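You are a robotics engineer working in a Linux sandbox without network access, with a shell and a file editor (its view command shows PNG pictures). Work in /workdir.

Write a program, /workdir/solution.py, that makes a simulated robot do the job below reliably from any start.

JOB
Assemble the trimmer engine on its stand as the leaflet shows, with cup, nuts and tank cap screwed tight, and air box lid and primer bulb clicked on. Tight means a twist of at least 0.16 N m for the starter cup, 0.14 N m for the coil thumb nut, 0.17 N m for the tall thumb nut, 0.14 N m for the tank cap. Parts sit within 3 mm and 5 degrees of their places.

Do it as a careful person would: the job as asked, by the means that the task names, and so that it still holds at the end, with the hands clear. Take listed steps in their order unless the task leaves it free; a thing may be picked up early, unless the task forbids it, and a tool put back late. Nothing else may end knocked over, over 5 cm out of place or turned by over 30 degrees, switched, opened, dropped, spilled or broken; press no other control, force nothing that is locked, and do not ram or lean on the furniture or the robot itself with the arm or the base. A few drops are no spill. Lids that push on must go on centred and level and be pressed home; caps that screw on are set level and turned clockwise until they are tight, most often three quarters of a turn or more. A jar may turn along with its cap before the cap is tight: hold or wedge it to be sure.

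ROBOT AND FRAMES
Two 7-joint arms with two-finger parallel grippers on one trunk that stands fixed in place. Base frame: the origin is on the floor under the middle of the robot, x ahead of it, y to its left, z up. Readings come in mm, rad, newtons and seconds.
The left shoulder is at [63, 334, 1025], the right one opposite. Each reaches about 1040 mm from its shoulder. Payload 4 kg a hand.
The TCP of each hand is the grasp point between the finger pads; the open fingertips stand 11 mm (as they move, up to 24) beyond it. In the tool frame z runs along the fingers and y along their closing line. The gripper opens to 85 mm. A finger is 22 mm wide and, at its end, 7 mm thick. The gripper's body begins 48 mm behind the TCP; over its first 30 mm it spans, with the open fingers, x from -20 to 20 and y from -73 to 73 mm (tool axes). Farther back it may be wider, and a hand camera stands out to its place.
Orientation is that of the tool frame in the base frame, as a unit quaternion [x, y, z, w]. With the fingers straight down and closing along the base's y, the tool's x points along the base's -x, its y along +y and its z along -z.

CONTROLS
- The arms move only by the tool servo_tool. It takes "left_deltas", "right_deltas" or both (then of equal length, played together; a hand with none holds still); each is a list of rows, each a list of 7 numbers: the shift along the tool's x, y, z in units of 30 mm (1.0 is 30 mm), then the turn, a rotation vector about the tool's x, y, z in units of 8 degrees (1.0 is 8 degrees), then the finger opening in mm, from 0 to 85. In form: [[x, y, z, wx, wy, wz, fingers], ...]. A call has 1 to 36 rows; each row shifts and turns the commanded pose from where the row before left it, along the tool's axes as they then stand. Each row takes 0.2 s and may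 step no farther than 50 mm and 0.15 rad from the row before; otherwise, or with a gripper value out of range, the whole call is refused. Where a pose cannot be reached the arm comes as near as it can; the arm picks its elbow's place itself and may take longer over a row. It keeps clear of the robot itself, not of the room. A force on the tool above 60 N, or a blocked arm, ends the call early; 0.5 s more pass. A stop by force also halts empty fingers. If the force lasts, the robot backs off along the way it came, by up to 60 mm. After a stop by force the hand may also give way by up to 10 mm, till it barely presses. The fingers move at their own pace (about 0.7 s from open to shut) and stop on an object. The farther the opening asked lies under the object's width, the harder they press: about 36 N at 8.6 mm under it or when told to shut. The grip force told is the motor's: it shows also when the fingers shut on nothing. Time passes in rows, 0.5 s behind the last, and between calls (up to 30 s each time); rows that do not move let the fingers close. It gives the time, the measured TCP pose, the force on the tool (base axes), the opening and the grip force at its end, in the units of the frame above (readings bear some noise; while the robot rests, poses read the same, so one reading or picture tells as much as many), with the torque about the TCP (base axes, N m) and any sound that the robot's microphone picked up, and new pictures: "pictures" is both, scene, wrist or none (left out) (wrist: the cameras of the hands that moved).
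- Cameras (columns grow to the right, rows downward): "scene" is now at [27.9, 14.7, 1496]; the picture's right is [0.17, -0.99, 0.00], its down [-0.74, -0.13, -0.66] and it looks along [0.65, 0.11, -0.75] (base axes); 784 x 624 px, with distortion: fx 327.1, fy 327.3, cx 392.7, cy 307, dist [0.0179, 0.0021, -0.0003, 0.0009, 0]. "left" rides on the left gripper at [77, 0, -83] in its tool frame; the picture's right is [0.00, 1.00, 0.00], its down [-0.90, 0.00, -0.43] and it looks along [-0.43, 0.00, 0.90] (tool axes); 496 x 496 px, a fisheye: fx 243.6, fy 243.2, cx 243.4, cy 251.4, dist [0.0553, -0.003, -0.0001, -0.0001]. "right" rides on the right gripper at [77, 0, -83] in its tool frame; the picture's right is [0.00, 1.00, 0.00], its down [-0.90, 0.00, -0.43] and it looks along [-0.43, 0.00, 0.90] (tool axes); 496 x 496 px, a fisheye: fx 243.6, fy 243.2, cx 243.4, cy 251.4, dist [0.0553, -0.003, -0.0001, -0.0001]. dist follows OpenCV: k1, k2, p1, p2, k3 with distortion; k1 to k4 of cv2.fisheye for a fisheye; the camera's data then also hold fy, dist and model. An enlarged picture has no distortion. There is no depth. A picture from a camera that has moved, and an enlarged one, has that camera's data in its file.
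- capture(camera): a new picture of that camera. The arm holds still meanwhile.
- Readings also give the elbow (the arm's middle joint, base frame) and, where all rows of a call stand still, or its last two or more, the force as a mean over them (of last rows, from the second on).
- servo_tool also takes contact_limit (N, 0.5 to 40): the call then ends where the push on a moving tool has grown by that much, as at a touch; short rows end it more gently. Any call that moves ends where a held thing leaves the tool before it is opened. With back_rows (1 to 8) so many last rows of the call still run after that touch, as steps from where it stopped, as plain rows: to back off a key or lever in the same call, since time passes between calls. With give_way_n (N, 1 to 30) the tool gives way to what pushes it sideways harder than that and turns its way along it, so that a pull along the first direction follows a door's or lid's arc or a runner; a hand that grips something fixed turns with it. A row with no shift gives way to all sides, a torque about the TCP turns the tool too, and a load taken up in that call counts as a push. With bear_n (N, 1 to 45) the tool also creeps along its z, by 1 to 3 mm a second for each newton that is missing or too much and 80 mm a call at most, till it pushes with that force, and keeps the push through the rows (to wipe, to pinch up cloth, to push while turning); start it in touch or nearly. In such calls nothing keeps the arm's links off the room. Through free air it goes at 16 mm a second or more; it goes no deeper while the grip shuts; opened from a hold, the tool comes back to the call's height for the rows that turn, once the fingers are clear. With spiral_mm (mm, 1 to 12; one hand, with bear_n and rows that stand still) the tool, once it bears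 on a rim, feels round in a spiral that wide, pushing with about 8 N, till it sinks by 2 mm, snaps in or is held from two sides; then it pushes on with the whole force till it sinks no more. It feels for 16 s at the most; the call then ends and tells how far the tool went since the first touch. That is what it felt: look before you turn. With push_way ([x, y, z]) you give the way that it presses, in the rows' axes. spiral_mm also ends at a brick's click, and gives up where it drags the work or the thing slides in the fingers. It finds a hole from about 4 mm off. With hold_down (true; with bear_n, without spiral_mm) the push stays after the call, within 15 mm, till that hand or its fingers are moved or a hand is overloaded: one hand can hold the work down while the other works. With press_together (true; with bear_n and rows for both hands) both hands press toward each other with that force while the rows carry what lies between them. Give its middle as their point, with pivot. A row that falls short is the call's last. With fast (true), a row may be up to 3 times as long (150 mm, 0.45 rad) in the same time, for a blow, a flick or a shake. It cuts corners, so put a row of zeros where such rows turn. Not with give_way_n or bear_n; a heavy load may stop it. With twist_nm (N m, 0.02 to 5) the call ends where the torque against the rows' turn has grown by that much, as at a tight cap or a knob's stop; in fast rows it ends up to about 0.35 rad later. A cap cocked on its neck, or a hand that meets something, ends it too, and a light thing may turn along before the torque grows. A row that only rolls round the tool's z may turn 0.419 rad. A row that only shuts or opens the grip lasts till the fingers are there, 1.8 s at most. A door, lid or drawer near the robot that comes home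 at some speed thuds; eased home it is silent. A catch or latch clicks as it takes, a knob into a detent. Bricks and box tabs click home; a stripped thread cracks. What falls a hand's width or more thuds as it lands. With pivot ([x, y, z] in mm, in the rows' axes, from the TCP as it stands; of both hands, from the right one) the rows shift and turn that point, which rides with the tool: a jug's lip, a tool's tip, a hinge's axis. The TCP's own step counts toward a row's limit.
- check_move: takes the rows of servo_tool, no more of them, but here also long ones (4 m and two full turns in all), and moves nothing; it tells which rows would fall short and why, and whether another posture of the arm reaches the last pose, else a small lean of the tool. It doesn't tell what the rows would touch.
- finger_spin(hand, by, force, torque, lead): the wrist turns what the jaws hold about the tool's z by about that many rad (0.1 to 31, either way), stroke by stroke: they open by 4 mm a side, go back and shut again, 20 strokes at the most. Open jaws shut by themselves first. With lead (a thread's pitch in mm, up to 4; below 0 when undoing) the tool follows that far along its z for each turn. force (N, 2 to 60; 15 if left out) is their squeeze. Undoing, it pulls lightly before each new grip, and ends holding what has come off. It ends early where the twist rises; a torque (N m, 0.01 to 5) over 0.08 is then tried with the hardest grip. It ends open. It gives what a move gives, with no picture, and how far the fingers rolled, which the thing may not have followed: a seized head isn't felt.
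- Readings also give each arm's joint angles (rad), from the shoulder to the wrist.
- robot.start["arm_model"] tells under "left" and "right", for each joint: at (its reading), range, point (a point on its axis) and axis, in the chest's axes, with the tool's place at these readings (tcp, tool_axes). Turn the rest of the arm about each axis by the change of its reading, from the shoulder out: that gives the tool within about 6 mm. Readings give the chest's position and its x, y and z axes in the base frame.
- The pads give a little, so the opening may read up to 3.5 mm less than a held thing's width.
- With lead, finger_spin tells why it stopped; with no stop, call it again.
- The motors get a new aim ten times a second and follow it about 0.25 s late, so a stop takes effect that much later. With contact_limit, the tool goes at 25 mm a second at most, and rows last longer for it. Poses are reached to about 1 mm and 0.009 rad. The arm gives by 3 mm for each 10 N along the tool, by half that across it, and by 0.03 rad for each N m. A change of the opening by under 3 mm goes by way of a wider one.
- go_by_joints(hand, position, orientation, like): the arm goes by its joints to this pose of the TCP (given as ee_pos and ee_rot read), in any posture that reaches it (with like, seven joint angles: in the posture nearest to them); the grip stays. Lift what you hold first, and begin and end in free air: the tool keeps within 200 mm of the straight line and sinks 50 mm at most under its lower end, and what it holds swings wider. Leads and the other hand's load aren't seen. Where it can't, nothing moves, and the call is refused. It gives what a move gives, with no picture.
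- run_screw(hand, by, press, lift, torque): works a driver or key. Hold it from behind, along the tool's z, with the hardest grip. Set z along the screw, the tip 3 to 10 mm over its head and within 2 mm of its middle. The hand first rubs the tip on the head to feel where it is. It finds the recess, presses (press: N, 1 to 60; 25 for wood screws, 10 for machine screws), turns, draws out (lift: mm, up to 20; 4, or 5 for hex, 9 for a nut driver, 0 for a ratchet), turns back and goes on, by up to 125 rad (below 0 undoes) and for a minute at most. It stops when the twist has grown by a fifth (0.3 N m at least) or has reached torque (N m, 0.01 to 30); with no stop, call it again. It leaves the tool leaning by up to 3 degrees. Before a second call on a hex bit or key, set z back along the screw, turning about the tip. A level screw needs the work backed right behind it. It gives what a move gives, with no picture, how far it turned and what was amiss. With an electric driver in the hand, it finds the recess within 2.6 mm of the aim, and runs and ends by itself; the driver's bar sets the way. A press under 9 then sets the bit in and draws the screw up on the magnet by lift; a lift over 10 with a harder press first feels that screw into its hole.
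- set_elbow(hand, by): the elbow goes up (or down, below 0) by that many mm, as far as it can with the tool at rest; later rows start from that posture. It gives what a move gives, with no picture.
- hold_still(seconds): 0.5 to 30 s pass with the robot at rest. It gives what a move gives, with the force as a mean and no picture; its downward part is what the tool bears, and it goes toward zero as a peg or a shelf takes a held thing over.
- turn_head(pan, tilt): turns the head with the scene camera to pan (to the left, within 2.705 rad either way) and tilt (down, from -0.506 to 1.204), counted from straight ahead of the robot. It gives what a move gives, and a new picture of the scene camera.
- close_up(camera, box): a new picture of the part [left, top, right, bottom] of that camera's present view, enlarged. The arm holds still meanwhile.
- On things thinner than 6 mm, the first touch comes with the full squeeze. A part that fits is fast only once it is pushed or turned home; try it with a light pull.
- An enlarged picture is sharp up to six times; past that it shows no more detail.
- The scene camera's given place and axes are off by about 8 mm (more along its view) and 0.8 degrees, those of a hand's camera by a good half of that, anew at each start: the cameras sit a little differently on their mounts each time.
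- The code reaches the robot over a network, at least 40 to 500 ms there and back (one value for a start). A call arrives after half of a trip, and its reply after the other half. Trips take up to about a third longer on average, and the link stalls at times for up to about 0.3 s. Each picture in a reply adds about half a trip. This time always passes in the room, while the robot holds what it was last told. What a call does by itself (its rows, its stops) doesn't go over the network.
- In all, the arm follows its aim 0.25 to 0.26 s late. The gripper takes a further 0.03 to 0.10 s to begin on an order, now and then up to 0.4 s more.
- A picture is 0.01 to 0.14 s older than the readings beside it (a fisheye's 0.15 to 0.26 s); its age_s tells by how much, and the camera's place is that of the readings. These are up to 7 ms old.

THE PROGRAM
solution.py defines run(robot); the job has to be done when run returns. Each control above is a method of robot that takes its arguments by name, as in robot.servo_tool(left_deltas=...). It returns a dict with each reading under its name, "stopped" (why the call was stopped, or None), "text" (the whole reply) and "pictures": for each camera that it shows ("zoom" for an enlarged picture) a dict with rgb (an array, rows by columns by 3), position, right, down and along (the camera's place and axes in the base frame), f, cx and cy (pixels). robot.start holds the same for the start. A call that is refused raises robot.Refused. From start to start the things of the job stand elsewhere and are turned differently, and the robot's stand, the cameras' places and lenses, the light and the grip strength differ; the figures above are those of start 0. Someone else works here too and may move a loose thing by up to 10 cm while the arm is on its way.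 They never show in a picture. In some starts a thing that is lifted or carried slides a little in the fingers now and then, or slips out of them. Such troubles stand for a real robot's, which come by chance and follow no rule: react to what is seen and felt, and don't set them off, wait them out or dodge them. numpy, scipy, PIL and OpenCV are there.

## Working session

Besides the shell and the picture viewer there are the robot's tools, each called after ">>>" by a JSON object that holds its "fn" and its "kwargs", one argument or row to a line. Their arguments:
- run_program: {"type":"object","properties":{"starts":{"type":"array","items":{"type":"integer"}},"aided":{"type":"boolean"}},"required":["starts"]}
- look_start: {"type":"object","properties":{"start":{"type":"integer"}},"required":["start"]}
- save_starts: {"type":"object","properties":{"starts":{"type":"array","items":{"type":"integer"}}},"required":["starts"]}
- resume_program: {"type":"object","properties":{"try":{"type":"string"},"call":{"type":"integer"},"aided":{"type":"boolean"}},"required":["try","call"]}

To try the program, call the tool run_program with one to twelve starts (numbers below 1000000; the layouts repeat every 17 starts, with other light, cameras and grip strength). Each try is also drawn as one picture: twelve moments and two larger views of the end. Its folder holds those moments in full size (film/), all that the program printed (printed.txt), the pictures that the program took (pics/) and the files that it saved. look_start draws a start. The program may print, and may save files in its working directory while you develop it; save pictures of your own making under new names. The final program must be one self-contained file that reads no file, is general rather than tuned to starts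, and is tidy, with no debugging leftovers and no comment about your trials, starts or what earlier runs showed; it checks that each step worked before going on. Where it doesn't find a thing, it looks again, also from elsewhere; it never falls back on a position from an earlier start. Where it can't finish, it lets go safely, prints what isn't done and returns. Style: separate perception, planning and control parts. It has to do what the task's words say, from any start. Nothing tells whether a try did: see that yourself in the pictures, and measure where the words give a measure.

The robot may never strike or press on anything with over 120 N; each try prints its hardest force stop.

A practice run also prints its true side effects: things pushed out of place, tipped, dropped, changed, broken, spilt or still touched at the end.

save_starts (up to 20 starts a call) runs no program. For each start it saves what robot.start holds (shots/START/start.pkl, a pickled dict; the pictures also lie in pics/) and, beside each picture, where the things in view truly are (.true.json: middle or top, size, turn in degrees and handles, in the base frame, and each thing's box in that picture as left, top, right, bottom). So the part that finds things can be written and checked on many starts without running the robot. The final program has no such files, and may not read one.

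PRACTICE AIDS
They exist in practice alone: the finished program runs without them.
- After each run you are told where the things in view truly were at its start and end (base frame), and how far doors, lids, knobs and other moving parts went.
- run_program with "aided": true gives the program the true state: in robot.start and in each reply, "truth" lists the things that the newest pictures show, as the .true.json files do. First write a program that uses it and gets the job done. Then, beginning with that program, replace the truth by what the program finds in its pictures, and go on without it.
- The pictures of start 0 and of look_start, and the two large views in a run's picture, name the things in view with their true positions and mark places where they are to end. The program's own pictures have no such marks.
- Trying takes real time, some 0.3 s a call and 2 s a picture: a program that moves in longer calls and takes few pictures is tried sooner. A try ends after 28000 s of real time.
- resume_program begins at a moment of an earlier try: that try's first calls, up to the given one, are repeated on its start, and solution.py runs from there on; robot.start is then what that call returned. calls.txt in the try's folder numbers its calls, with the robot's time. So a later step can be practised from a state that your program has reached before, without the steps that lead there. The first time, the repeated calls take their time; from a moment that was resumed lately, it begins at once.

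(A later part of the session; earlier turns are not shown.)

```bash
cd /workdir/dev; cat src/g_arm.py src/h_work.py
```

```text
# ======================================================================
# Control: moving the arms and taking pictures
# ======================================================================

class Trouble(Exception):
    """Something did not work; the step may be tried again."""


def camera_pose(picture):
    axes = np.array([picture['right'], picture['down'], picture['along']], float).T
    return frame(picture['position'], Rotation.from_matrix(axes).as_matrix())


def lens_pixels(lens, points):
    """Pixels of points, given in the camera's frame, in its full picture."""
    radius = np.maximum(np.hypot(points[:, 0], points[:, 1]), 1e-6)
    if lens.get('model') == 'fisheye':
        angle = np.arctan2(radius, points[:, 2])
        bent = angle * (1 + lens['dist'][0] * angle ** 2 + lens['dist'][1] * angle ** 4)
    else:
        slope = radius / np.maximum(points[:, 2], 1e-3)
        bent = slope * (1 + lens['dist'][0] * slope ** 2)
    return (lens['cx'], lens['cy']) + lens['f'] * points[:, :2] * (bent / radius)[:, None]


def enlarge(robot, camera, lens, target, radius):
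    """An enlarged picture of a ball round a target that is given in the camera's frame."""
    size = np.array(lens['rgb'].shape[1::-1])
    middle = lens_pixels(lens, target[None])[0]
    half = max(lens['f'] * math.atan2(radius, np.linalg.norm(target)), size[1] / 12) * size / size[1]
    half = np.minimum(half, size / 2)
    middle = np.clip(middle, half, size - half)
    return robot.close_up(camera=camera, box=[int(v) for v in (*(middle - half), *(middle + half))])['pictures']['zoom']


class Head:
    """The scene camera."""

    def __init__(self, robot):
        self.robot, self.lens = robot, robot.start['pictures']['scene']
        self.correction = np.eye(4)

    def turn(self, pan, tilt):
        self.lens = self.robot.turn_head(pan=pan, tilt=min(tilt, 1.2))['pictures']['scene']

    def face(self, target):
        way = np.asarray(target) - self.lens['position']
        self.turn(math.atan2(way[1], way[0]), math.atan2(-way[2], math.hypot(way[0], way[1])))

    def look_ahead(self):
        return self.look(apply(camera_pose(self.lens), (0, 0, 1000)), 530)

    def look(self, target, radius):
        local = apply(inverse(camera_pose(self.lens) @ self.correction), target)
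        picture = enlarge(self.robot, 'scene', self.lens, local, radius)
        return View(picture, camera_pose(picture) @ self.correction)


class Arm:
    """One arm with its gripper and its camera."""

    def __init__(self, robot, side):
        self.robot, self.side, self.clicks = robot, side, 0
        self.read(robot.start)
        joints = robot.start['arm_model'][side]['point']
        self.reach = Reach(np.add(robot.start['chest position'], (*joints[0][:2], joints[1][2])))
        self.lens = robot.start['pictures'][side]
        self.lens_offset = frame((self.pose @ CAMERA_MOUNT)[:3, 3] - self.lens['position'])
        self.mount = CAMERA_MOUNT
        self.opening = WIDEST

    def read(self, reply):
        side = self.side
        self.reply = reply
        self.pose = frame(reply[f'{side}_ee_pos'], Rotation.from_quat(reply[f'{side}_ee_rot']).as_matrix())
        self.gap = reply[f'{side}_finger_gap']
        self.joints = np.array(reply[f'{side}_joint angles'], float)
        self.force = np.array(reply.get(f'{side}_mean force', reply[f'{side}_wrist_force']), float)
        self.moment = np.array(reply[f'{side}_moment'], float)
        self.clicks += any(word in reply.get('text', '').partition('heard:')[2] for word in ('snap', 'click'))

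    @property
    def position(self):
        return self.pose[:3, 3]

    def rows(self, poses, stride=45.0):
        """Rows of servo_tool that lead through poses from where the hand is."""
        rows, here = [], self.pose
        for pose in poses:
            way = untwist(inverse(here) @ pose)
            count = math.ceil(max(np.linalg.norm(way[:3]) / stride, np.linalg.norm(way[3:]) / 8, 1e-6))
            for k in range(count):
                back = Rotation.from_rotvec(-np.radians(way[3:]) * k / count)
                rows.append([*(back.apply(way[:3]) / count / 30), *(way[3:] / count / 8), self.opening])
            here = pose
        return [[float(value) for value in row] for row in rows]

    def still(self, count):
        return [[0.0] * 6 + [float(self.opening)]] * count

    def play(self, rows, **options):
        """Runs rows; gives why they were stopped, or None."""
        for begin in range(0, len(rows), 36):
            self.read(self.robot.servo_tool(**{f'{self.side}_deltas': rows[begin:begin + 36]},
                                            pictures='none', **options))
            if self.reply['stopped']:
                break
        return self.reply['stopped']

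    def follow(self, poses, stride=45.0, rest=4, **options):
        return self.play(self.rows(poses, stride) + self.still(rest), **options)

    def home_in(self, pose, within=0.6, tries=3):
        """Goes to a nearby pose and corrects the small error with which moves end."""
        for _ in range(tries):
            miss = untwist(inverse(pose) @ self.pose)
            if np.linalg.norm((self.position - pose[:3, 3])[:2]) < within and np.abs(miss).max() < 1.5:
                break
            self.follow([pose if np.abs(miss[3:]).max() > 0.7 else frame(pose[:3, 3], self.pose[:3, :3])], 12, rest=3)

    def down(self):
        """The way down in the tool's axes."""
        return (-self.pose[2, :3]).tolist()

    def set_opening(self, opening):
        self.opening = float(np.clip(opening, 0, WIDEST))
        self.play(self.still(3))

    def swing_to(self, pose):
        """Goes to a pose by the joints, into the plain posture with the elbow up."""
        sign = -1 if self.side == 'left' else 1
        shoulder, elbow, wrist = self.reach.bends(pose)
        like = (sign * self.reach.bearing(pose[:3, 3]), shoulder, 0, elbow, 0, wrist, sign * self.reach.roll(pose))
        try:
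            self.read(self.robot.go_by_joints(
                hand=self.side, position=pose[:3, 3].tolist(),
                orientation=Rotation.from_matrix(pose[:3, :3]).as_quat().tolist(), like=np.radians(like).tolist()))
        except self.robot.Refused:
            self.follow([self.reach.eased(between) for between in self.reach.between(self.pose, pose)])

    @property
    def contorted(self):
        """Whether the shoulder or the wrist has flipped toward its stops."""
        return self.joints[[1, 5]].min() < 0 or np.abs(self.joints[[0, 2, 4]]).max() > 2.0

    def raise_elbow(self):
        if abs(self.reach.swivel(self.pose, np.array(self.reply[f'{self.side}_elbow']))) > 20:
            self.read(self.robot.set_elbow(hand=self.side, by=300))

    def look(self, target, radius):
        """An enlarged view of a ball round a target; it also brings the hand's pose up to date."""
        local = apply(inverse(self.pose @ self.mount), target)
        picture = enlarge(self.robot, self.side, self.lens, local, radius)
        self.pose = self.lens_offset @ camera_pose(picture) @ inverse(CAMERA_MOUNT)
        return View(picture, self.pose @ self.mount, [(fingers_shape(round(self.gap)), self.pose)])


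# ======================================================================
# Control: getting about the bench and keeping track of the things there
# ======================================================================

@dataclass(eq=False)
class Part:
    """A part of the kit: its step, its pose (None: not known), the point where it was last, the points where
    taking it up has failed, whether it is screwed tight or clicked on, and whether its step is done."""
    step: Step
    pose: np.ndarray = None
    last_seen: np.ndarray = None
    misses: tuple = ()
    fast: bool = False
    done: bool = False

    @property
    def kind(self):
        return self.step.kind

    def misses_at(self, pose):
        middle = apply(pose, self.kind.shape.middle)
        return sum(np.linalg.norm(middle - miss) < 8 for miss in self.misses)

    def forget(self):
        if self.pose is not None:
            self.pose, self.last_seen = None, apply(self.pose, self.kind.shape.middle)


class Workplace:
    """The robot at its bench: what it knows of the things there, and how it gets about."""

    def __init__(self, robot):
        self.head = Head(robot)
        self.arms = {side: Arm(robot, side) for side in ('left', 'right')}
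        self.reaches = {side: arm.reach for side, arm in self.arms.items()}
        self.parts = [Part(step) for step in STEPS]
        self.stand = self.leaflet = None
        self.places, self.memories, self.lookouts = [], [], []

    @property
    def level(self):
        return self.stand[2, 3]

    def seat(self, part):
        return self.stand @ shift(*part.step.seat)

    def things(self, without=()):
        """Shapes and poses of all that is known to stand on the bench."""
        things = [(STAND, self.stand), (LEAFLET, self.leaflet)]
        things += [(part.kind.shape, part.pose) for part in self.parts if part not in without]
        return [thing for thing in things if thing[1] is not None]

    def crowding(self, part):
        """The loose parts that lie close by a part."""
        middle = apply(part.pose, [part.kind.shape.middle])
        return [other for other in self.parts if other is not part and not other.done and other.pose is not None
                and other.kind.shape.distance(apply(inverse(other.pose), middle))[0] < part.kind.shape.size + 20]

    def relief(self, without=()):
        return Relief(self.things(without), self.stand)

    @staticmethod
    def rest_pose(arm):
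        outward = np.sign(arm.reach.shoulder[1])
        return hand_pose(arm.reach.shoulder + (370, outward * 290, -65), outward * 40, 10)

    def travel(self, arm, pose, load=None):
        """Takes a hand to a pose over whatever is in the way: high when empty, low with a load."""
        relief, hand = self.relief(), [HAND_BODY.cloud, fingers_shape(round(arm.gap)).cloud]
        if load is None:
            far = np.linalg.norm((pose[:3, 3] - arm.position)[:2]) > 60
            path = plan_path(arm.reach, relief, [arm.pose, *arm.reach.between(arm.pose, pose, 36)],
                             np.vstack([*hand, fingers_shape(round(arm.opening)).cloud]), self.level + 110 * far)
        else:
            line = carrying_line(arm.reach, relief, arm.pose, pose, load, self.places)
            path = plan_path(arm.reach, relief, line, np.vstack([*hand, load]))
        swing = abs(arm.reach.side_lean(pose) - arm.reach.side_lean(arm.pose))
        for leg in np.array_split(path, min(1 + int(swing / 25), len(path))):
            stopped = arm.follow(leg, 48)
            note('travelled', len(leg), arm.position - leg[-1][:3, 3], arm.joints, round(arm.reply[arm.side + '_elbow'][1]), tail(arm))
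            if stopped or np.linalg.norm(arm.position - leg[-1][:3, 3]) > 12:
                raise Trouble(f'the {arm.side} arm did not get there ({stopped or "out of reach"})')
            arm.raise_elbow()

    def park(self, arm):
        rest = self.rest_pose(arm)
        if self.stand is not None and np.linalg.norm(arm.position - rest[:3, 3]) > 30:
            self.travel(arm, rest)
        if arm.contorted:
            arm.swing_to(rest)

    def make_way_for(self, arm):
        for other in self.arms.values():
            if other is not arm:
                self.park(other)

    def get_ready(self):
        """Clears the view, finds the stand, the leaflet and the parts, and calibrates the cameras on the stand."""
        for arm in self.arms.values():
            arm.swing_to(self.rest_pose(arm))
        wide, seen = self.look_for_stand()
        self.stand, self.leaflet = seen, find_leaflet(wide, seen)
        close = self.head.look(apply(seen, STAND.middle), 240)
        stands = [self.calibrate(arm) for arm in self.arms.values()]
        self.stand = stands[0] @ twist(untwist(inverse(stands[0]) @ stands[1]) / 2)
        self.head.correction = calibrate_head(close, seen, self.stand)
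        wide.pose = wide.pose @ self.head.correction
        self.leaflet = find_leaflet(wide, self.stand)
        self.remember(self.survey())
        for _, _, memory in self.lookouts:
            memory.things = self.things()
        seen = [part.pose[:3, 3] for part in self.parts if part.pose is not None]
        self.places = bench_places([*seen, *apply(self.stand, STAND.hulls[0])], self.level)
        for part in self.parts:
            if part.pose is None:
                with suppress(Trouble):
                    self.find_again(part)

    def look_for_stand(self):
        """Turns the head until it sees the stand; gives a wide view centred on that, and the stand's pose."""
        for tilt, pan in product((0.82, 0.6, 1.05), (0.0, 0.4, -0.4, 0.8, -0.8)):
            self.head.turn(pan, tilt)
            stand = find_stand(self.head.look_ahead())
            if stand is not None:
                self.head.face(apply(stand, (0, 0, 40)))
                wide = self.head.look_ahead()
                stand = find_stand(wide)
                if stand is not None:
                    return wide, stand
        raise Trouble('the stand is not to be seen')

    def look_at_stand(self, arm, pose):
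        self.make_way_for(arm)
        arm.opening = WIDEST
        self.travel(arm, pose)
        arm.play(arm.still(2))
        return arm.look(apply(self.stand, (30, 0, 50)), 175)

    def calibrate(self, arm):
        """Looks at the stand from four sides, the farthest first, and gets its pose better with each look.
        Corrects the hand's camera and gives that pose."""
        guess = self.stand
        for farther in (0, 30, 15):
            self.stand, poses, views = guess, [], []
            for aside, tilt, distance in ((0, 24, 270), (-55, 44, 260), (0, 30, 225), (55, 44, 260)):
                target = apply(self.stand, (30, 0, 50))
                poses.append(arm.reach.eased(viewing_pose(target, arm.reach.bearing(target) + aside, tilt, distance + farther)))
                views.append(self.look_at_stand(arm, poses[-1]))
                error, self.stand = calibrate_hand(views, guess)
                note('   stand', self.stand[:3, 3])
            for view in views:
                view.pose = view.pose @ error
            note('calibrated', arm.side, untwist(error), self.stand[:3, 3], heading(self.stand), min(edge_support(view, STAND, self.stand) for view in views))
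            if min(edge_support(view, STAND, self.stand) for view in views) > 0.5:
                arm.mount = arm.mount @ error
                self.lookouts += [(arm, pose, Memory(view, [])) for pose, view in zip(poses, views)]
                return self.stand
        raise Trouble(f'the {arm.side} camera does not make out the stand')

    def overview(self):
        """Views of the whole bench by the scene camera."""
        self.make_way_for(None)
        return [self.head.look(apply(self.stand, (-10, y, 10)), 235) for y in (-320, 0, 320)]

    def remember(self, views):
        self.memories = [Memory(view, self.things()) for view in views]

    def survey(self, without=()):
        """Checks that the loose parts are where they were, and looks on the bench for those that are not.
        Gives the views that it took."""
        views = self.overview()
        missing = [part for part in self.parts if not part.done and part not in without
                   and (part.pose is None or not still_there(views, part.kind, part.pose, self.things([part])))]
        found = find_parts(views, [part.kind for part in missing], self.level, self.things(without=missing))
        note('survey', [(part.kind.name, None if pose is None else pose[:3, 3].round().tolist()) for part, pose in zip(missing, found) if pose is None or len(missing) < 10])
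        for part, pose in zip(missing, found):
            if pose is not None:
                part.pose = pose
        return views

    def look_round(self, spot, radius, distance):
        """Views of a ball round a spot from three sides."""
        side, poses = plan_looks(self.reaches, self.relief(), spot, distance)
        arm, views = self.arms[side], []
        self.make_way_for(arm)
        arm.opening = WIDEST
        for pose in poses:
            self.travel(arm, pose)
            views.append(arm.look(spot, radius))
        return views

    def on_leaflet(self, point, size):
        """Whether something of a size, seen at a point, can only be one of the leaflet's pictures."""
        if self.leaflet is None:
            return False
        x, y, z = apply(inverse(self.leaflet), point)
        return abs(y) < 225 and (x > 3 or x > -30 and z > 2 * size)

    def spots_to_try(self, part, changes):
        """Points where a part may be: where something new shows, where it was last, then what ever wider
        looks turn up. What these show to be new is added to `changes`."""
        kind, relief, seat = part.kind, self.relief().undercut, apply(self.seat(part), part.kind.shape.middle)

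        def spots_in(views):
            return likely_spots(views, kind, relief, self.things(), (STAND, LEAFLET))[:4]

        overview = [change.view for change in changes]
        if part.last_seen is not None and np.linalg.norm((part.last_seen - seat)[:2]) < 20:
            yield seat
        yield from new_spots(changes, kind, relief)[:6]
        if part.last_seen is not None:
            under = np.array([*part.last_seen[:2], relief.heights(part.last_seen[None])[0] + 8])
            yield under
            for arm, pose, memory in self.lookouts:
                if relief.rise(apply(pose, fingers_shape(WIDEST).cloud), 12) < -15:
                    changes.append(Change(memory, self.look_at_stand(arm, pose), self.level, self.things()))
            yield from new_spots(changes[len(overview):], kind, relief)[:12]
            yield from spots_in(self.look_round(under, 150, 280))
        yield from spots_in(overview)
        for y, x in product((0, -260, 260, -480, 480), (110, -90)):
            yield from spots_in(self.look_round(apply(self.stand, (x, y, 20)), 180, 300))

    def examine(self, part, spot, changes):
        """Looks closely at a spot; gives how surely the part lies there, and its pose."""
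        kind, seat, known = part.kind, self.seat(part), self.things()
        if self.on_leaflet(spot, kind.shape.size):
            return 0.0, None
        views = self.look_round(spot, 1.3 * kind.shape.size + 26, 190 + kind.shape.size)
        on_pin = [shift(z=z) @ seat for z in np.arange(0, part.step.entry, 4)]
        support, pose = fit_lying(views, kind, spot, self.relief().undercut, known,
                                  on_pin if np.linalg.norm((spot - seat[:3, 3])[:2]) < 30 else ())
        dump('fit', views=views, spot=spot, kind=kind.name, known=known, pose=pose)
        if pose is None or self.on_leaflet(apply(pose, kind.shape.middle), kind.shape.size):
            return 0.0, None
        twins = [other.pose for other in self.parts if other.kind is kind and other.pose is not None]
        if any(np.linalg.norm((pose - twin)[:3, 3]) < kind.shape.size for twin in twins):
            return 0.0, None
        news = max(change.share(kind.shape, pose) for change in changes)
        note('tried', spot.round(), support, 'exp', exposure(views, kind.shape, pose, known), 'news', news, apply(pose, kind.shape.middle), round(lean(pose)))
        return support * exposure(views, kind.shape, pose, known) + 0.2 * news - 0.08 * part.misses_at(pose), pose

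    def find_again(self, part):
        """Looks for a part that has been moved, has fallen or sits in doubt, and takes its pose.

        The smaller it is, the better a fit has to be; the longer the search takes, the less.
        """
        size, views = part.kind.shape.size, self.survey(without=[part])
        changes = [Change(memory, view, self.level, self.things()) for memory, view in zip(self.memories, views)]
        best, sure = (0.0, None), 0.66 + 1.8 / size
        for count, spot in enumerate(distinct(self.spots_to_try(part, changes), 4 + 0.6 * size)):
            with suppress(Trouble):
                best = max(best, self.examine(part, spot, changes), key=first)
            if best[0] > sure - min(0.015 * count, 0.12):
                break
        if best[0] < sure - 0.2:
            raise Trouble('it is not to be seen')
        part.pose = best[1]
```

```bash
cd /workdir/dev; cat src/i_skills.py
```

```text
# ======================================================================
# Control: the skills
# ======================================================================

class Handling:
    """What one hand does with one part, by a plan."""

    def __init__(self, place, part, plan):
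        self.place, self.part, self.plan, self.shape = place, part, plan, part.kind.shape
        self.arm, self.width = place.arms[plan.side], plan.grip.width
        self.hold = inverse(plan.grasp)
        note('####', place.parts.index(part), part.kind.name, type(self).__name__, plan.side, 'tilt', round(180 - lean(part.pose @ plan.grasp)), round(180 - lean(plan.goal @ plan.grasp)), 'grip', plan.grip.width, 'to', plan.goal[:3, 3].round(), round(lean(plan.goal)), 'from', part.pose[:3, 3].round(), round(lean(part.pose)))

    @property
    def carried(self):
        """The pose of the part if it is in the fingers."""
        return self.arm.pose @ self.hold

    @property
    def height(self):
        """How far the held part is over its goal."""
        return self.carried[2, 3] - self.plan.goal[2, 3]

    @property
    def holding(self):
        return self.arm.opening == 0 and abs(self.arm.gap - self.width) < 4.5

    def run(self):
        clicks = self.arm.clicks
        try:
            self.work()
        except Trouble:
            self.give_up()
            raise
        finally:
            if self.part.step.clicks and self.arm.clicks > clicks:
                self.part.fast = True

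    def work(self):
        raise NotImplementedError

    def give_up(self):
        self.part.forget()
        self.let_go()

    def look(self, pose):
        return self.arm.look(apply(pose, self.shape.middle), 1.1 * self.shape.size + 12)

    def depth(self, pose):
        """How far the fingertips go down past the top of the part at a pose."""
        tips = apply(pose @ self.plan.grasp, fingers_shape(round(self.width)).skin)
        return apply(pose, self.shape.skin)[:, 2].max() - tips[:, 2].min()

    def hover(self, pose, rise):
        self.place.make_way_for(self.arm)
        self.arm.opening = min(self.width + self.plan.room, WIDEST)
        self.place.travel(self.arm, shift(z=rise) @ pose @ self.plan.grasp)

    def take_hold(self, pose, clearance=4.0):
        """Brings the fingers down round the part and shuts them."""
        arm, grasp = self.arm, pose @ self.plan.grasp
        away = unit(UP - grasp[2, 1] * grasp[:3, 1])
        arm.follow([frame(away * (self.depth(pose) + clearance)) @ grasp], 15, rest=2)
        arm.follow([grasp], 5, rest=1, contact_limit=8)
        note('down', arm.position - grasp[:3, 3], tail(arm))
        if np.linalg.norm(arm.position - grasp[:3, 3]) > 4:
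            raise Trouble('the fingers met something beside it')

    def shut(self):
        self.arm.set_opening(0)
        if not self.holding:
            raise Trouble('the fingers did not shut on it')

    def let_go(self):
        arm, way = self.arm, way_out(self.arm.pose)
        if arm.opening == 0 and self.width:
            arm.set_opening(max(self.width, arm.gap) + TIGHT_ROOM)
        clear = [arm.reach.eased(frame(length * way) @ arm.pose) for length in (20, min(45 / way[2], 70))]
        if arm.follow(clear, 12):
            arm.follow(clear[1:], 12)

    def inspect(self, height):
        """Looks whether the part is at a height over its seat; if that isn't plain, its pose counts as unknown."""
        expected, others = shift(z=height) @ self.plan.goal, self.place.things(without=[self.part])
        view = self.look(expected)
        fits = [fit_pose([view], self.shape, shift(z=rise) @ expected, (0.3, 0.3, 2, 0.7, 0.7, 2), screens=others)
                for rise in (0, 3, 6, 10)]
        supports = [edge_support(view, self.shape, pose, others) for pose in fits]
        best = int(np.argmax(supports - 0.02 * np.arange(len(fits))))
        note('inspected', untwist(inverse(expected) @ fits[best]), np.array(supports))
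        self.part.pose = expected
        if supports[best] < 0.55 or fits[best][2, 3] > expected[2, 3] + 2.5 or lean(fits[best]) > 3:
            self.part.forget()

    def turn_about_part(self, rows, **options):
        return self.arm.play(rows, pivot=self.hold[:3, 3].tolist(), **options)

    def turning(self, degrees, step, sink=0.0):
        """Rows that turn the hand clockwise about the part's axis."""
        count, down = math.ceil(abs(degrees) / step), -self.hold[:3, 2]
        return [[*(down * sink / count / 30).tolist(), *(down * degrees / count / 8).tolist(), self.arm.opening]] * count

    def stroke(self, degrees, twist_limit, step=8.5):
        """Shuts the fingers and turns with a light push until the twist reaches a limit; gives how far it went."""
        arm, before = self.arm, self.arm.pose
        arm.opening = 0.0
        rows = arm.still(1) + self.turning(degrees, step, sink=degrees / STROKE)
        stopped = self.turn_about_part(rows, twist_nm=twist_limit)
        state(self, 'stroke %.2f' % twist_limit)
        if not self.holding:
            raise Trouble('the fingers lost it on its thread')
        return min(wrap(heading(before) - heading(arm.pose)), degrees - 1) if stopped else degrees


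class Carrying(Handling):
    """Takes a part up and sets it down elsewhere."""

    def __init__(self, place, part, plan):
        super().__init__(place, part, plan)
        self.origin, self.lifted, self.bias = part.pose, False, np.zeros(6)

    def work(self):
        self.pick()
        self.set_down(self.plan.goal)

    def give_up(self):
        if self.lifted and self.holding:
            with suppress(Trouble):
                self.set_down(self.origin)
                return
            self.arm.follow([shift(z=self.place.level - self.carried[2, 3]) @ self.arm.pose], 4, contact_limit=8)
        if self.lifted:
            self.part.pose = self.carried
        else:
            self.part.misses += (apply(self.origin, self.shape.middle),)
        super().give_up()

    def fit_resting(self, view):
        """Corrects the pose of the part where it rests."""
        guess, others = self.part.pose, self.place.things(without=[self.part])
        about = frame(apply(guess, self.shape.middle))
        fits = [fit_pose([view], self.shape, pose, (2, 2, 0, 0, 0, 4), about=about, screens=others)
                for pose in (guess, *match_edges(view, self.shape, [guess], 5))]
        support, pose = max(((edge_support(view, self.shape, pose, others), pose) for pose in fits), key=first)
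        note('seen', (pose - self.part.pose)[:2, 3], support)
        if support < 0.5:
            raise Trouble('it is not where it was')
        self.part.pose = self.origin = pose

    def pick(self):
        arm, part = self.arm, self.part
        self.hover(part.pose, max(HOVER, self.depth(part.pose) + 14))
        self.fit_resting(self.look(part.pose))
        self.take_hold(part.pose)
        self.shut()
        view = self.look(part.pose)
        self.fit_resting(view)
        self.hold = inverse(arm.pose) @ part.pose
        self.bias = np.clip(self.slide_seen(view)[1], -1.5, 1.5)
        note('gripped', arm.gap, arm.reply[arm.side + '_gripper_force'], untwist(self.plan.grasp @ self.hold), 'bias', self.bias)
        sunk = self.place.relief(without=[part]).rise(apply(part.pose, self.shape.cloud), 0)
        arm.follow([shift(z=10 + max(0.0, sunk)) @ arm.pose], 5, rest=3, contact_limit=15)
        if self.holding and arm.force[2] < -8:
            raise Trouble('it is stuck')
        part.forget()
        self.lifted = True
        self.check_hold()

    def between_pads(self):
        """The point between the pads, with z up and y along the closing line."""
        across = unit(self.arm.pose[:3, 1] * (1, 1, 0))
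        return frame(apply(self.arm.pose, (0, 0, fingertip(self.width) - 5)), np.c_[np.cross(across, UP), across, UP])

    def slide_seen(self, view, drops=(0,)):
        """How well, and by what slide and swing between the pads, the part fits a picture."""
        about, fits = self.between_pads(), []
        for drop in drops:
            pose = fit_pose([view], self.shape, shift(z=-drop) @ self.carried, (0.5, 0.3, 2, 0.3, 4, 0.3),
                            about=shift(z=-drop) @ about)
            fits.append((edge_support(view, self.shape, pose), untwist(inverse(about) @ pose @ inverse(self.carried) @ about)))
            if fits[-1][0] > 0.8:
                break
        return max(fits, key=first)

    def check_hold(self):
        """Makes sure that the part is still in the fingers, and notes how it has slid there."""
        if not self.holding:
            raise Trouble('it slipped out of the fingers')
        support, slide = self.slide_seen(self.look(self.carried), (0, 4, 8, 12))
        slide = slide - self.bias
        note('hold', slide, support, self.arm.gap)
        if support < 0.5:
            raise Trouble('it sits oddly in the fingers')
        if slide[2] < -1.5 or abs(slide[4]) > max(4, 100 / self.shape.size):
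            about = self.between_pads()
            self.hold = inverse(self.arm.pose) @ about @ twist(slide) @ inverse(about) @ self.carried
            self.bias = np.zeros(6)
            note('SLID')

    def carry(self, pose):
        self.place.travel(self.arm, pose @ inverse(self.hold), apply(self.hold, self.shape.cloud))

    def set_down(self, pose):
        self.carry(shift(z=14) @ pose)
        self.arm.follow([shift(z=-1) @ pose @ inverse(self.hold)], 4, rest=2, contact_limit=5)
        state(self, 'set down')
        self.part.pose = self.carried
        self.part.forget()
        self.let_go()


class Pushing(Handling):
    """Pushes a part with the shut fingers, or drags it with their tips on its top."""

    def work(self):
        arm, pose, depth = self.arm, self.part.pose, self.depth(self.part.pose)
        start, way = pose @ self.plan.grasp, frame((self.plan.goal - pose)[:3, 3])
        back, on_top = way_out(start), depth < 2.5
        self.hover(frame(LEAD * back) @ pose, max(20, depth + 14 - LEAD * back[2]))
        met = arm.follow([frame(length * back) @ start for length in (LEAD, -3 * on_top)], 4, rest=1, contact_limit=3)
        state(self, 'touch depth %.1f' % depth)
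        if not met:
            arm.follow([way @ arm.pose], 5, rest=1, contact_limit=12)
        elif abs(arm.position[2] - start[2, 3] - depth) < 4:
            arm.play(arm.still(3) + arm.rows([way @ arm.pose], 5), bear_n=6, push_way=arm.down(), contact_limit=20)
        state(self, 'pushed')
        self.part.pose = self.carried
        self.give_up()


class Placing(Carrying):
    """Puts a part on its pin, and starts it on its thread if it has one."""

    def work(self):
        step = self.part.step
        self.pick()
        self.carry(shift(z=step.entry + 12) @ self.plan.goal)
        if not any(self.insert() for _ in range(3)):
            raise Trouble('it does not go onto its pin')
        down = self.height < step.rest + 2.5
        self.part.pose, self.lifted = self.carried, False
        if step.thread and down:
            self.stroke(FIRST_TURN, step.thread.tight)
        self.let_go()
        self.inspect(step.rest if step.thread else 0.0)

    def insert(self):
        """Lowers the part over its pin, feeling round for the way where it sticks; gives whether it went on."""
        arm, step = self.arm, self.part.step
        self.check_hold()
        arm.home_in(shift(z=step.entry + 3) @ self.plan.goal @ inverse(self.hold))
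        state(self, 'aimed')
        arm.follow([shift(z=step.rest - 2.5 - self.height) @ arm.pose], 4, rest=2, contact_limit=8)
        state(self, 'lowered')
        for _ in range(2):
            if self.holding and self.height > step.rest + 2:
                arm.play(arm.still(2), bear_n=10, push_way=arm.down(), spiral_mm=3)
                state(self, 'SPIRAL')
        if not self.holding:
            raise Trouble('it slipped out of the fingers')
        if self.height < max(step.rest + 2.5, step.entry - 5):
            return True
        arm.follow([shift(z=step.entry + 12 - self.height) @ arm.pose], 8)
        return False


class Pressing(Handling):
    """Presses a part home until it clicks."""

    def work(self):
        seat = self.plan.goal
        self.hover(seat, self.depth(seat) + 12)
        self.take_hold(shift(z=self.part.step.rest) @ seat, 6)
        self.shut()
        clicked = self.press((8, 14, 20))
        self.let_go()
        if not clicked:
            clicked = self.press_from_above()
        if not clicked:
            raise Trouble('it does not click')
        self.inspect(0.0)

    def press(self, forces):
        """Presses down harder and harder; gives whether a click was heard."""
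        arm, clicks = self.arm, self.arm.clicks
        for force in forces:
            if arm.clicks == clicks:
                arm.play(arm.still(5), bear_n=force, push_way=arm.down())
                state(self, 'pressed')
        return arm.clicks > clicks

    def press_from_above(self):
        """Presses on the middle of the part's top with the fingertips."""
        arm, gap = self.arm, 0.4 * self.width
        rotation = (self.plan.goal @ self.plan.grasp)[:3, :3]
        top = apply(self.plan.goal, (0, 0, self.shape.height))
        touching = frame(top - rotation @ (-PAD_HALF_WIDTH, 0, fingertip(gap)), rotation)
        arm.opening = gap
        arm.follow([shift(z=self.part.step.rest + 10) @ touching], 15, rest=2)
        arm.follow([shift(z=-2) @ touching], 4, rest=1, contact_limit=6)
        self.hold = inverse(touching) @ self.plan.goal
        state(self, 'touch')
        clicked = self.press((12, 20, 28, 36))
        self.let_go()
        return clicked


class Screwing(Handling):
    """Turns a part down its thread, stroke by stroke, and tightens it."""

    def work(self):
        step, home = self.part.step, shift(z=1) @ self.plan.goal
        self.hover(home, self.depth(home) + step.rest + 10)
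        self.take_hold(home, step.rest + 4)
        turns = 0.0
        while not self.part.fast:
            if turns > step.rest / step.thread.pitch + 3:
                raise Trouble('it does not get tight')
            miss = untwist(inverse(home @ self.plan.grasp) @ self.arm.pose)
            turned = self.stroke(STROKE, step.thread.tight)
            self.turn_back(turned, 0.7 * miss)
            turns += turned / 360
            note('   back', turns, untwist(inverse(home) @ self.carried))
            if turned < STROKE:
                self.part.fast = self.tighten()
        self.let_go()
        self.inspect(0.0)

    def turn_back(self, degrees, miss=np.zeros(6)):
        """Opens the fingers and turns back for a new stroke, making up for the miss at the start of the last."""
        arm = self.arm
        arm.opening = self.width + TIGHT_ROOM
        back = self.turning(-degrees, 8.5, sink=-degrees / STROKE) if degrees > 0.5 else []
        amends = [*(-miss[:3] / 30).tolist(), *(-miss[3:] / 8).tolist(), arm.opening]
        self.turn_about_part(arm.still(1) + back + [amends] + arm.still(1))

    def tighten(self):
        """Turns on slowly until the twist is well over tight; gives whether it is tight.

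        A weak grip slips before that. Then the twist is measured in a brisk stroke, and since the arm
        backs off from such a stop, a last stroke goes on with all that the grip bears.
        """
        tight = self.part.step.thread.tight
        reached = 1.6 * tight
        if self.stroke(SLOW_STROKE, reached, step=2.2) == SLOW_STROKE:
            self.turn_back(SLOW_STROKE)
            reached = tight + 0.02
            turned = self.stroke(STROKE, reached)
            self.turn_back(turned)
            if turned == STROKE:
                return False
            self.stroke(STROKE, 3 * tight)
        print(f'{self.part.kind.name}: tightened to {reached:.2f} N m or more')
        return True


# ======================================================================
# The job
# ======================================================================

def handlings(place, part):
    """The skills that might take a part on from where it is, the most direct first.
    Each comes with the part that it handles and its plan, which is None if no hand can do it."""
    step, seat, relief, reaches = part.step, place.seat(part), place.relief(without=[part]), place.reaches
    if height_on_pin(part.kind, part.pose, seat) < step.rest + 2.8 and (step.thread or step.clicks) and not part.fast:
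        yield Screwing if step.thread else Pressing, part, plan_fastening(step, seat, relief, reaches)
        return
    part.fast = False
    if part.misses_at(part.pose) == 2:
        part.misses += (apply(part.pose, part.kind.shape.middle),)
        yield Pushing, part, plan_pushing(part.kind, part.pose, place.places, relief, reaches)
    yield Placing, part, plan_placing(step, part.pose, seat, relief, reaches)
    for moved in (part, *place.crowding(part)):
        yield Carrying, moved, plan_righting(moved.kind, moved.pose, place.places, place.relief(without=[moved]), reaches)
    yield Pushing, part, plan_pushing(part.kind, part.pose, place.places, relief, reaches)


def complete(place, part):
    """Works on a part until its step is done; gives whether it is."""
    step, handled = part.step, part
    for _ in range(14):
        for lost in (handled, part):
            if lost.pose is None:
                place.find_again(lost)
        if height_on_pin(part.kind, part.pose, place.seat(part)) < 2.8 and (part.fast or not (step.thread or step.clicks)):
            part.done = True
            break
        skill, handled, plan = next((option for option in handlings(place, part) if option[2]), (None, part, None))
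        if plan is None:
            raise Trouble('no hand can get at it')
        try:
            skill(place, handled, plan).run()
        except Trouble as trouble:
            print(f'{handled.kind.name}: {trouble}')
            note('TROUBLE', trouble)
            handled.forget()
    return part.done


def assemble(place):
    place.get_ready()
    for part in place.parts:
        if not complete(place, part):
            break
        place.remember(place.survey())


def run(robot):
    place = Workplace(robot)
    try:
        assemble(place)
    except Trouble as trouble:
        print(trouble)
    for arm in place.arms.values():
        with suppress(Trouble):
            place.park(arm)
    left = [part.kind.name for part in place.parts if not part.done]
    print('Not done: ' + ', '.join(left) if left else 'The engine is assembled.')
```

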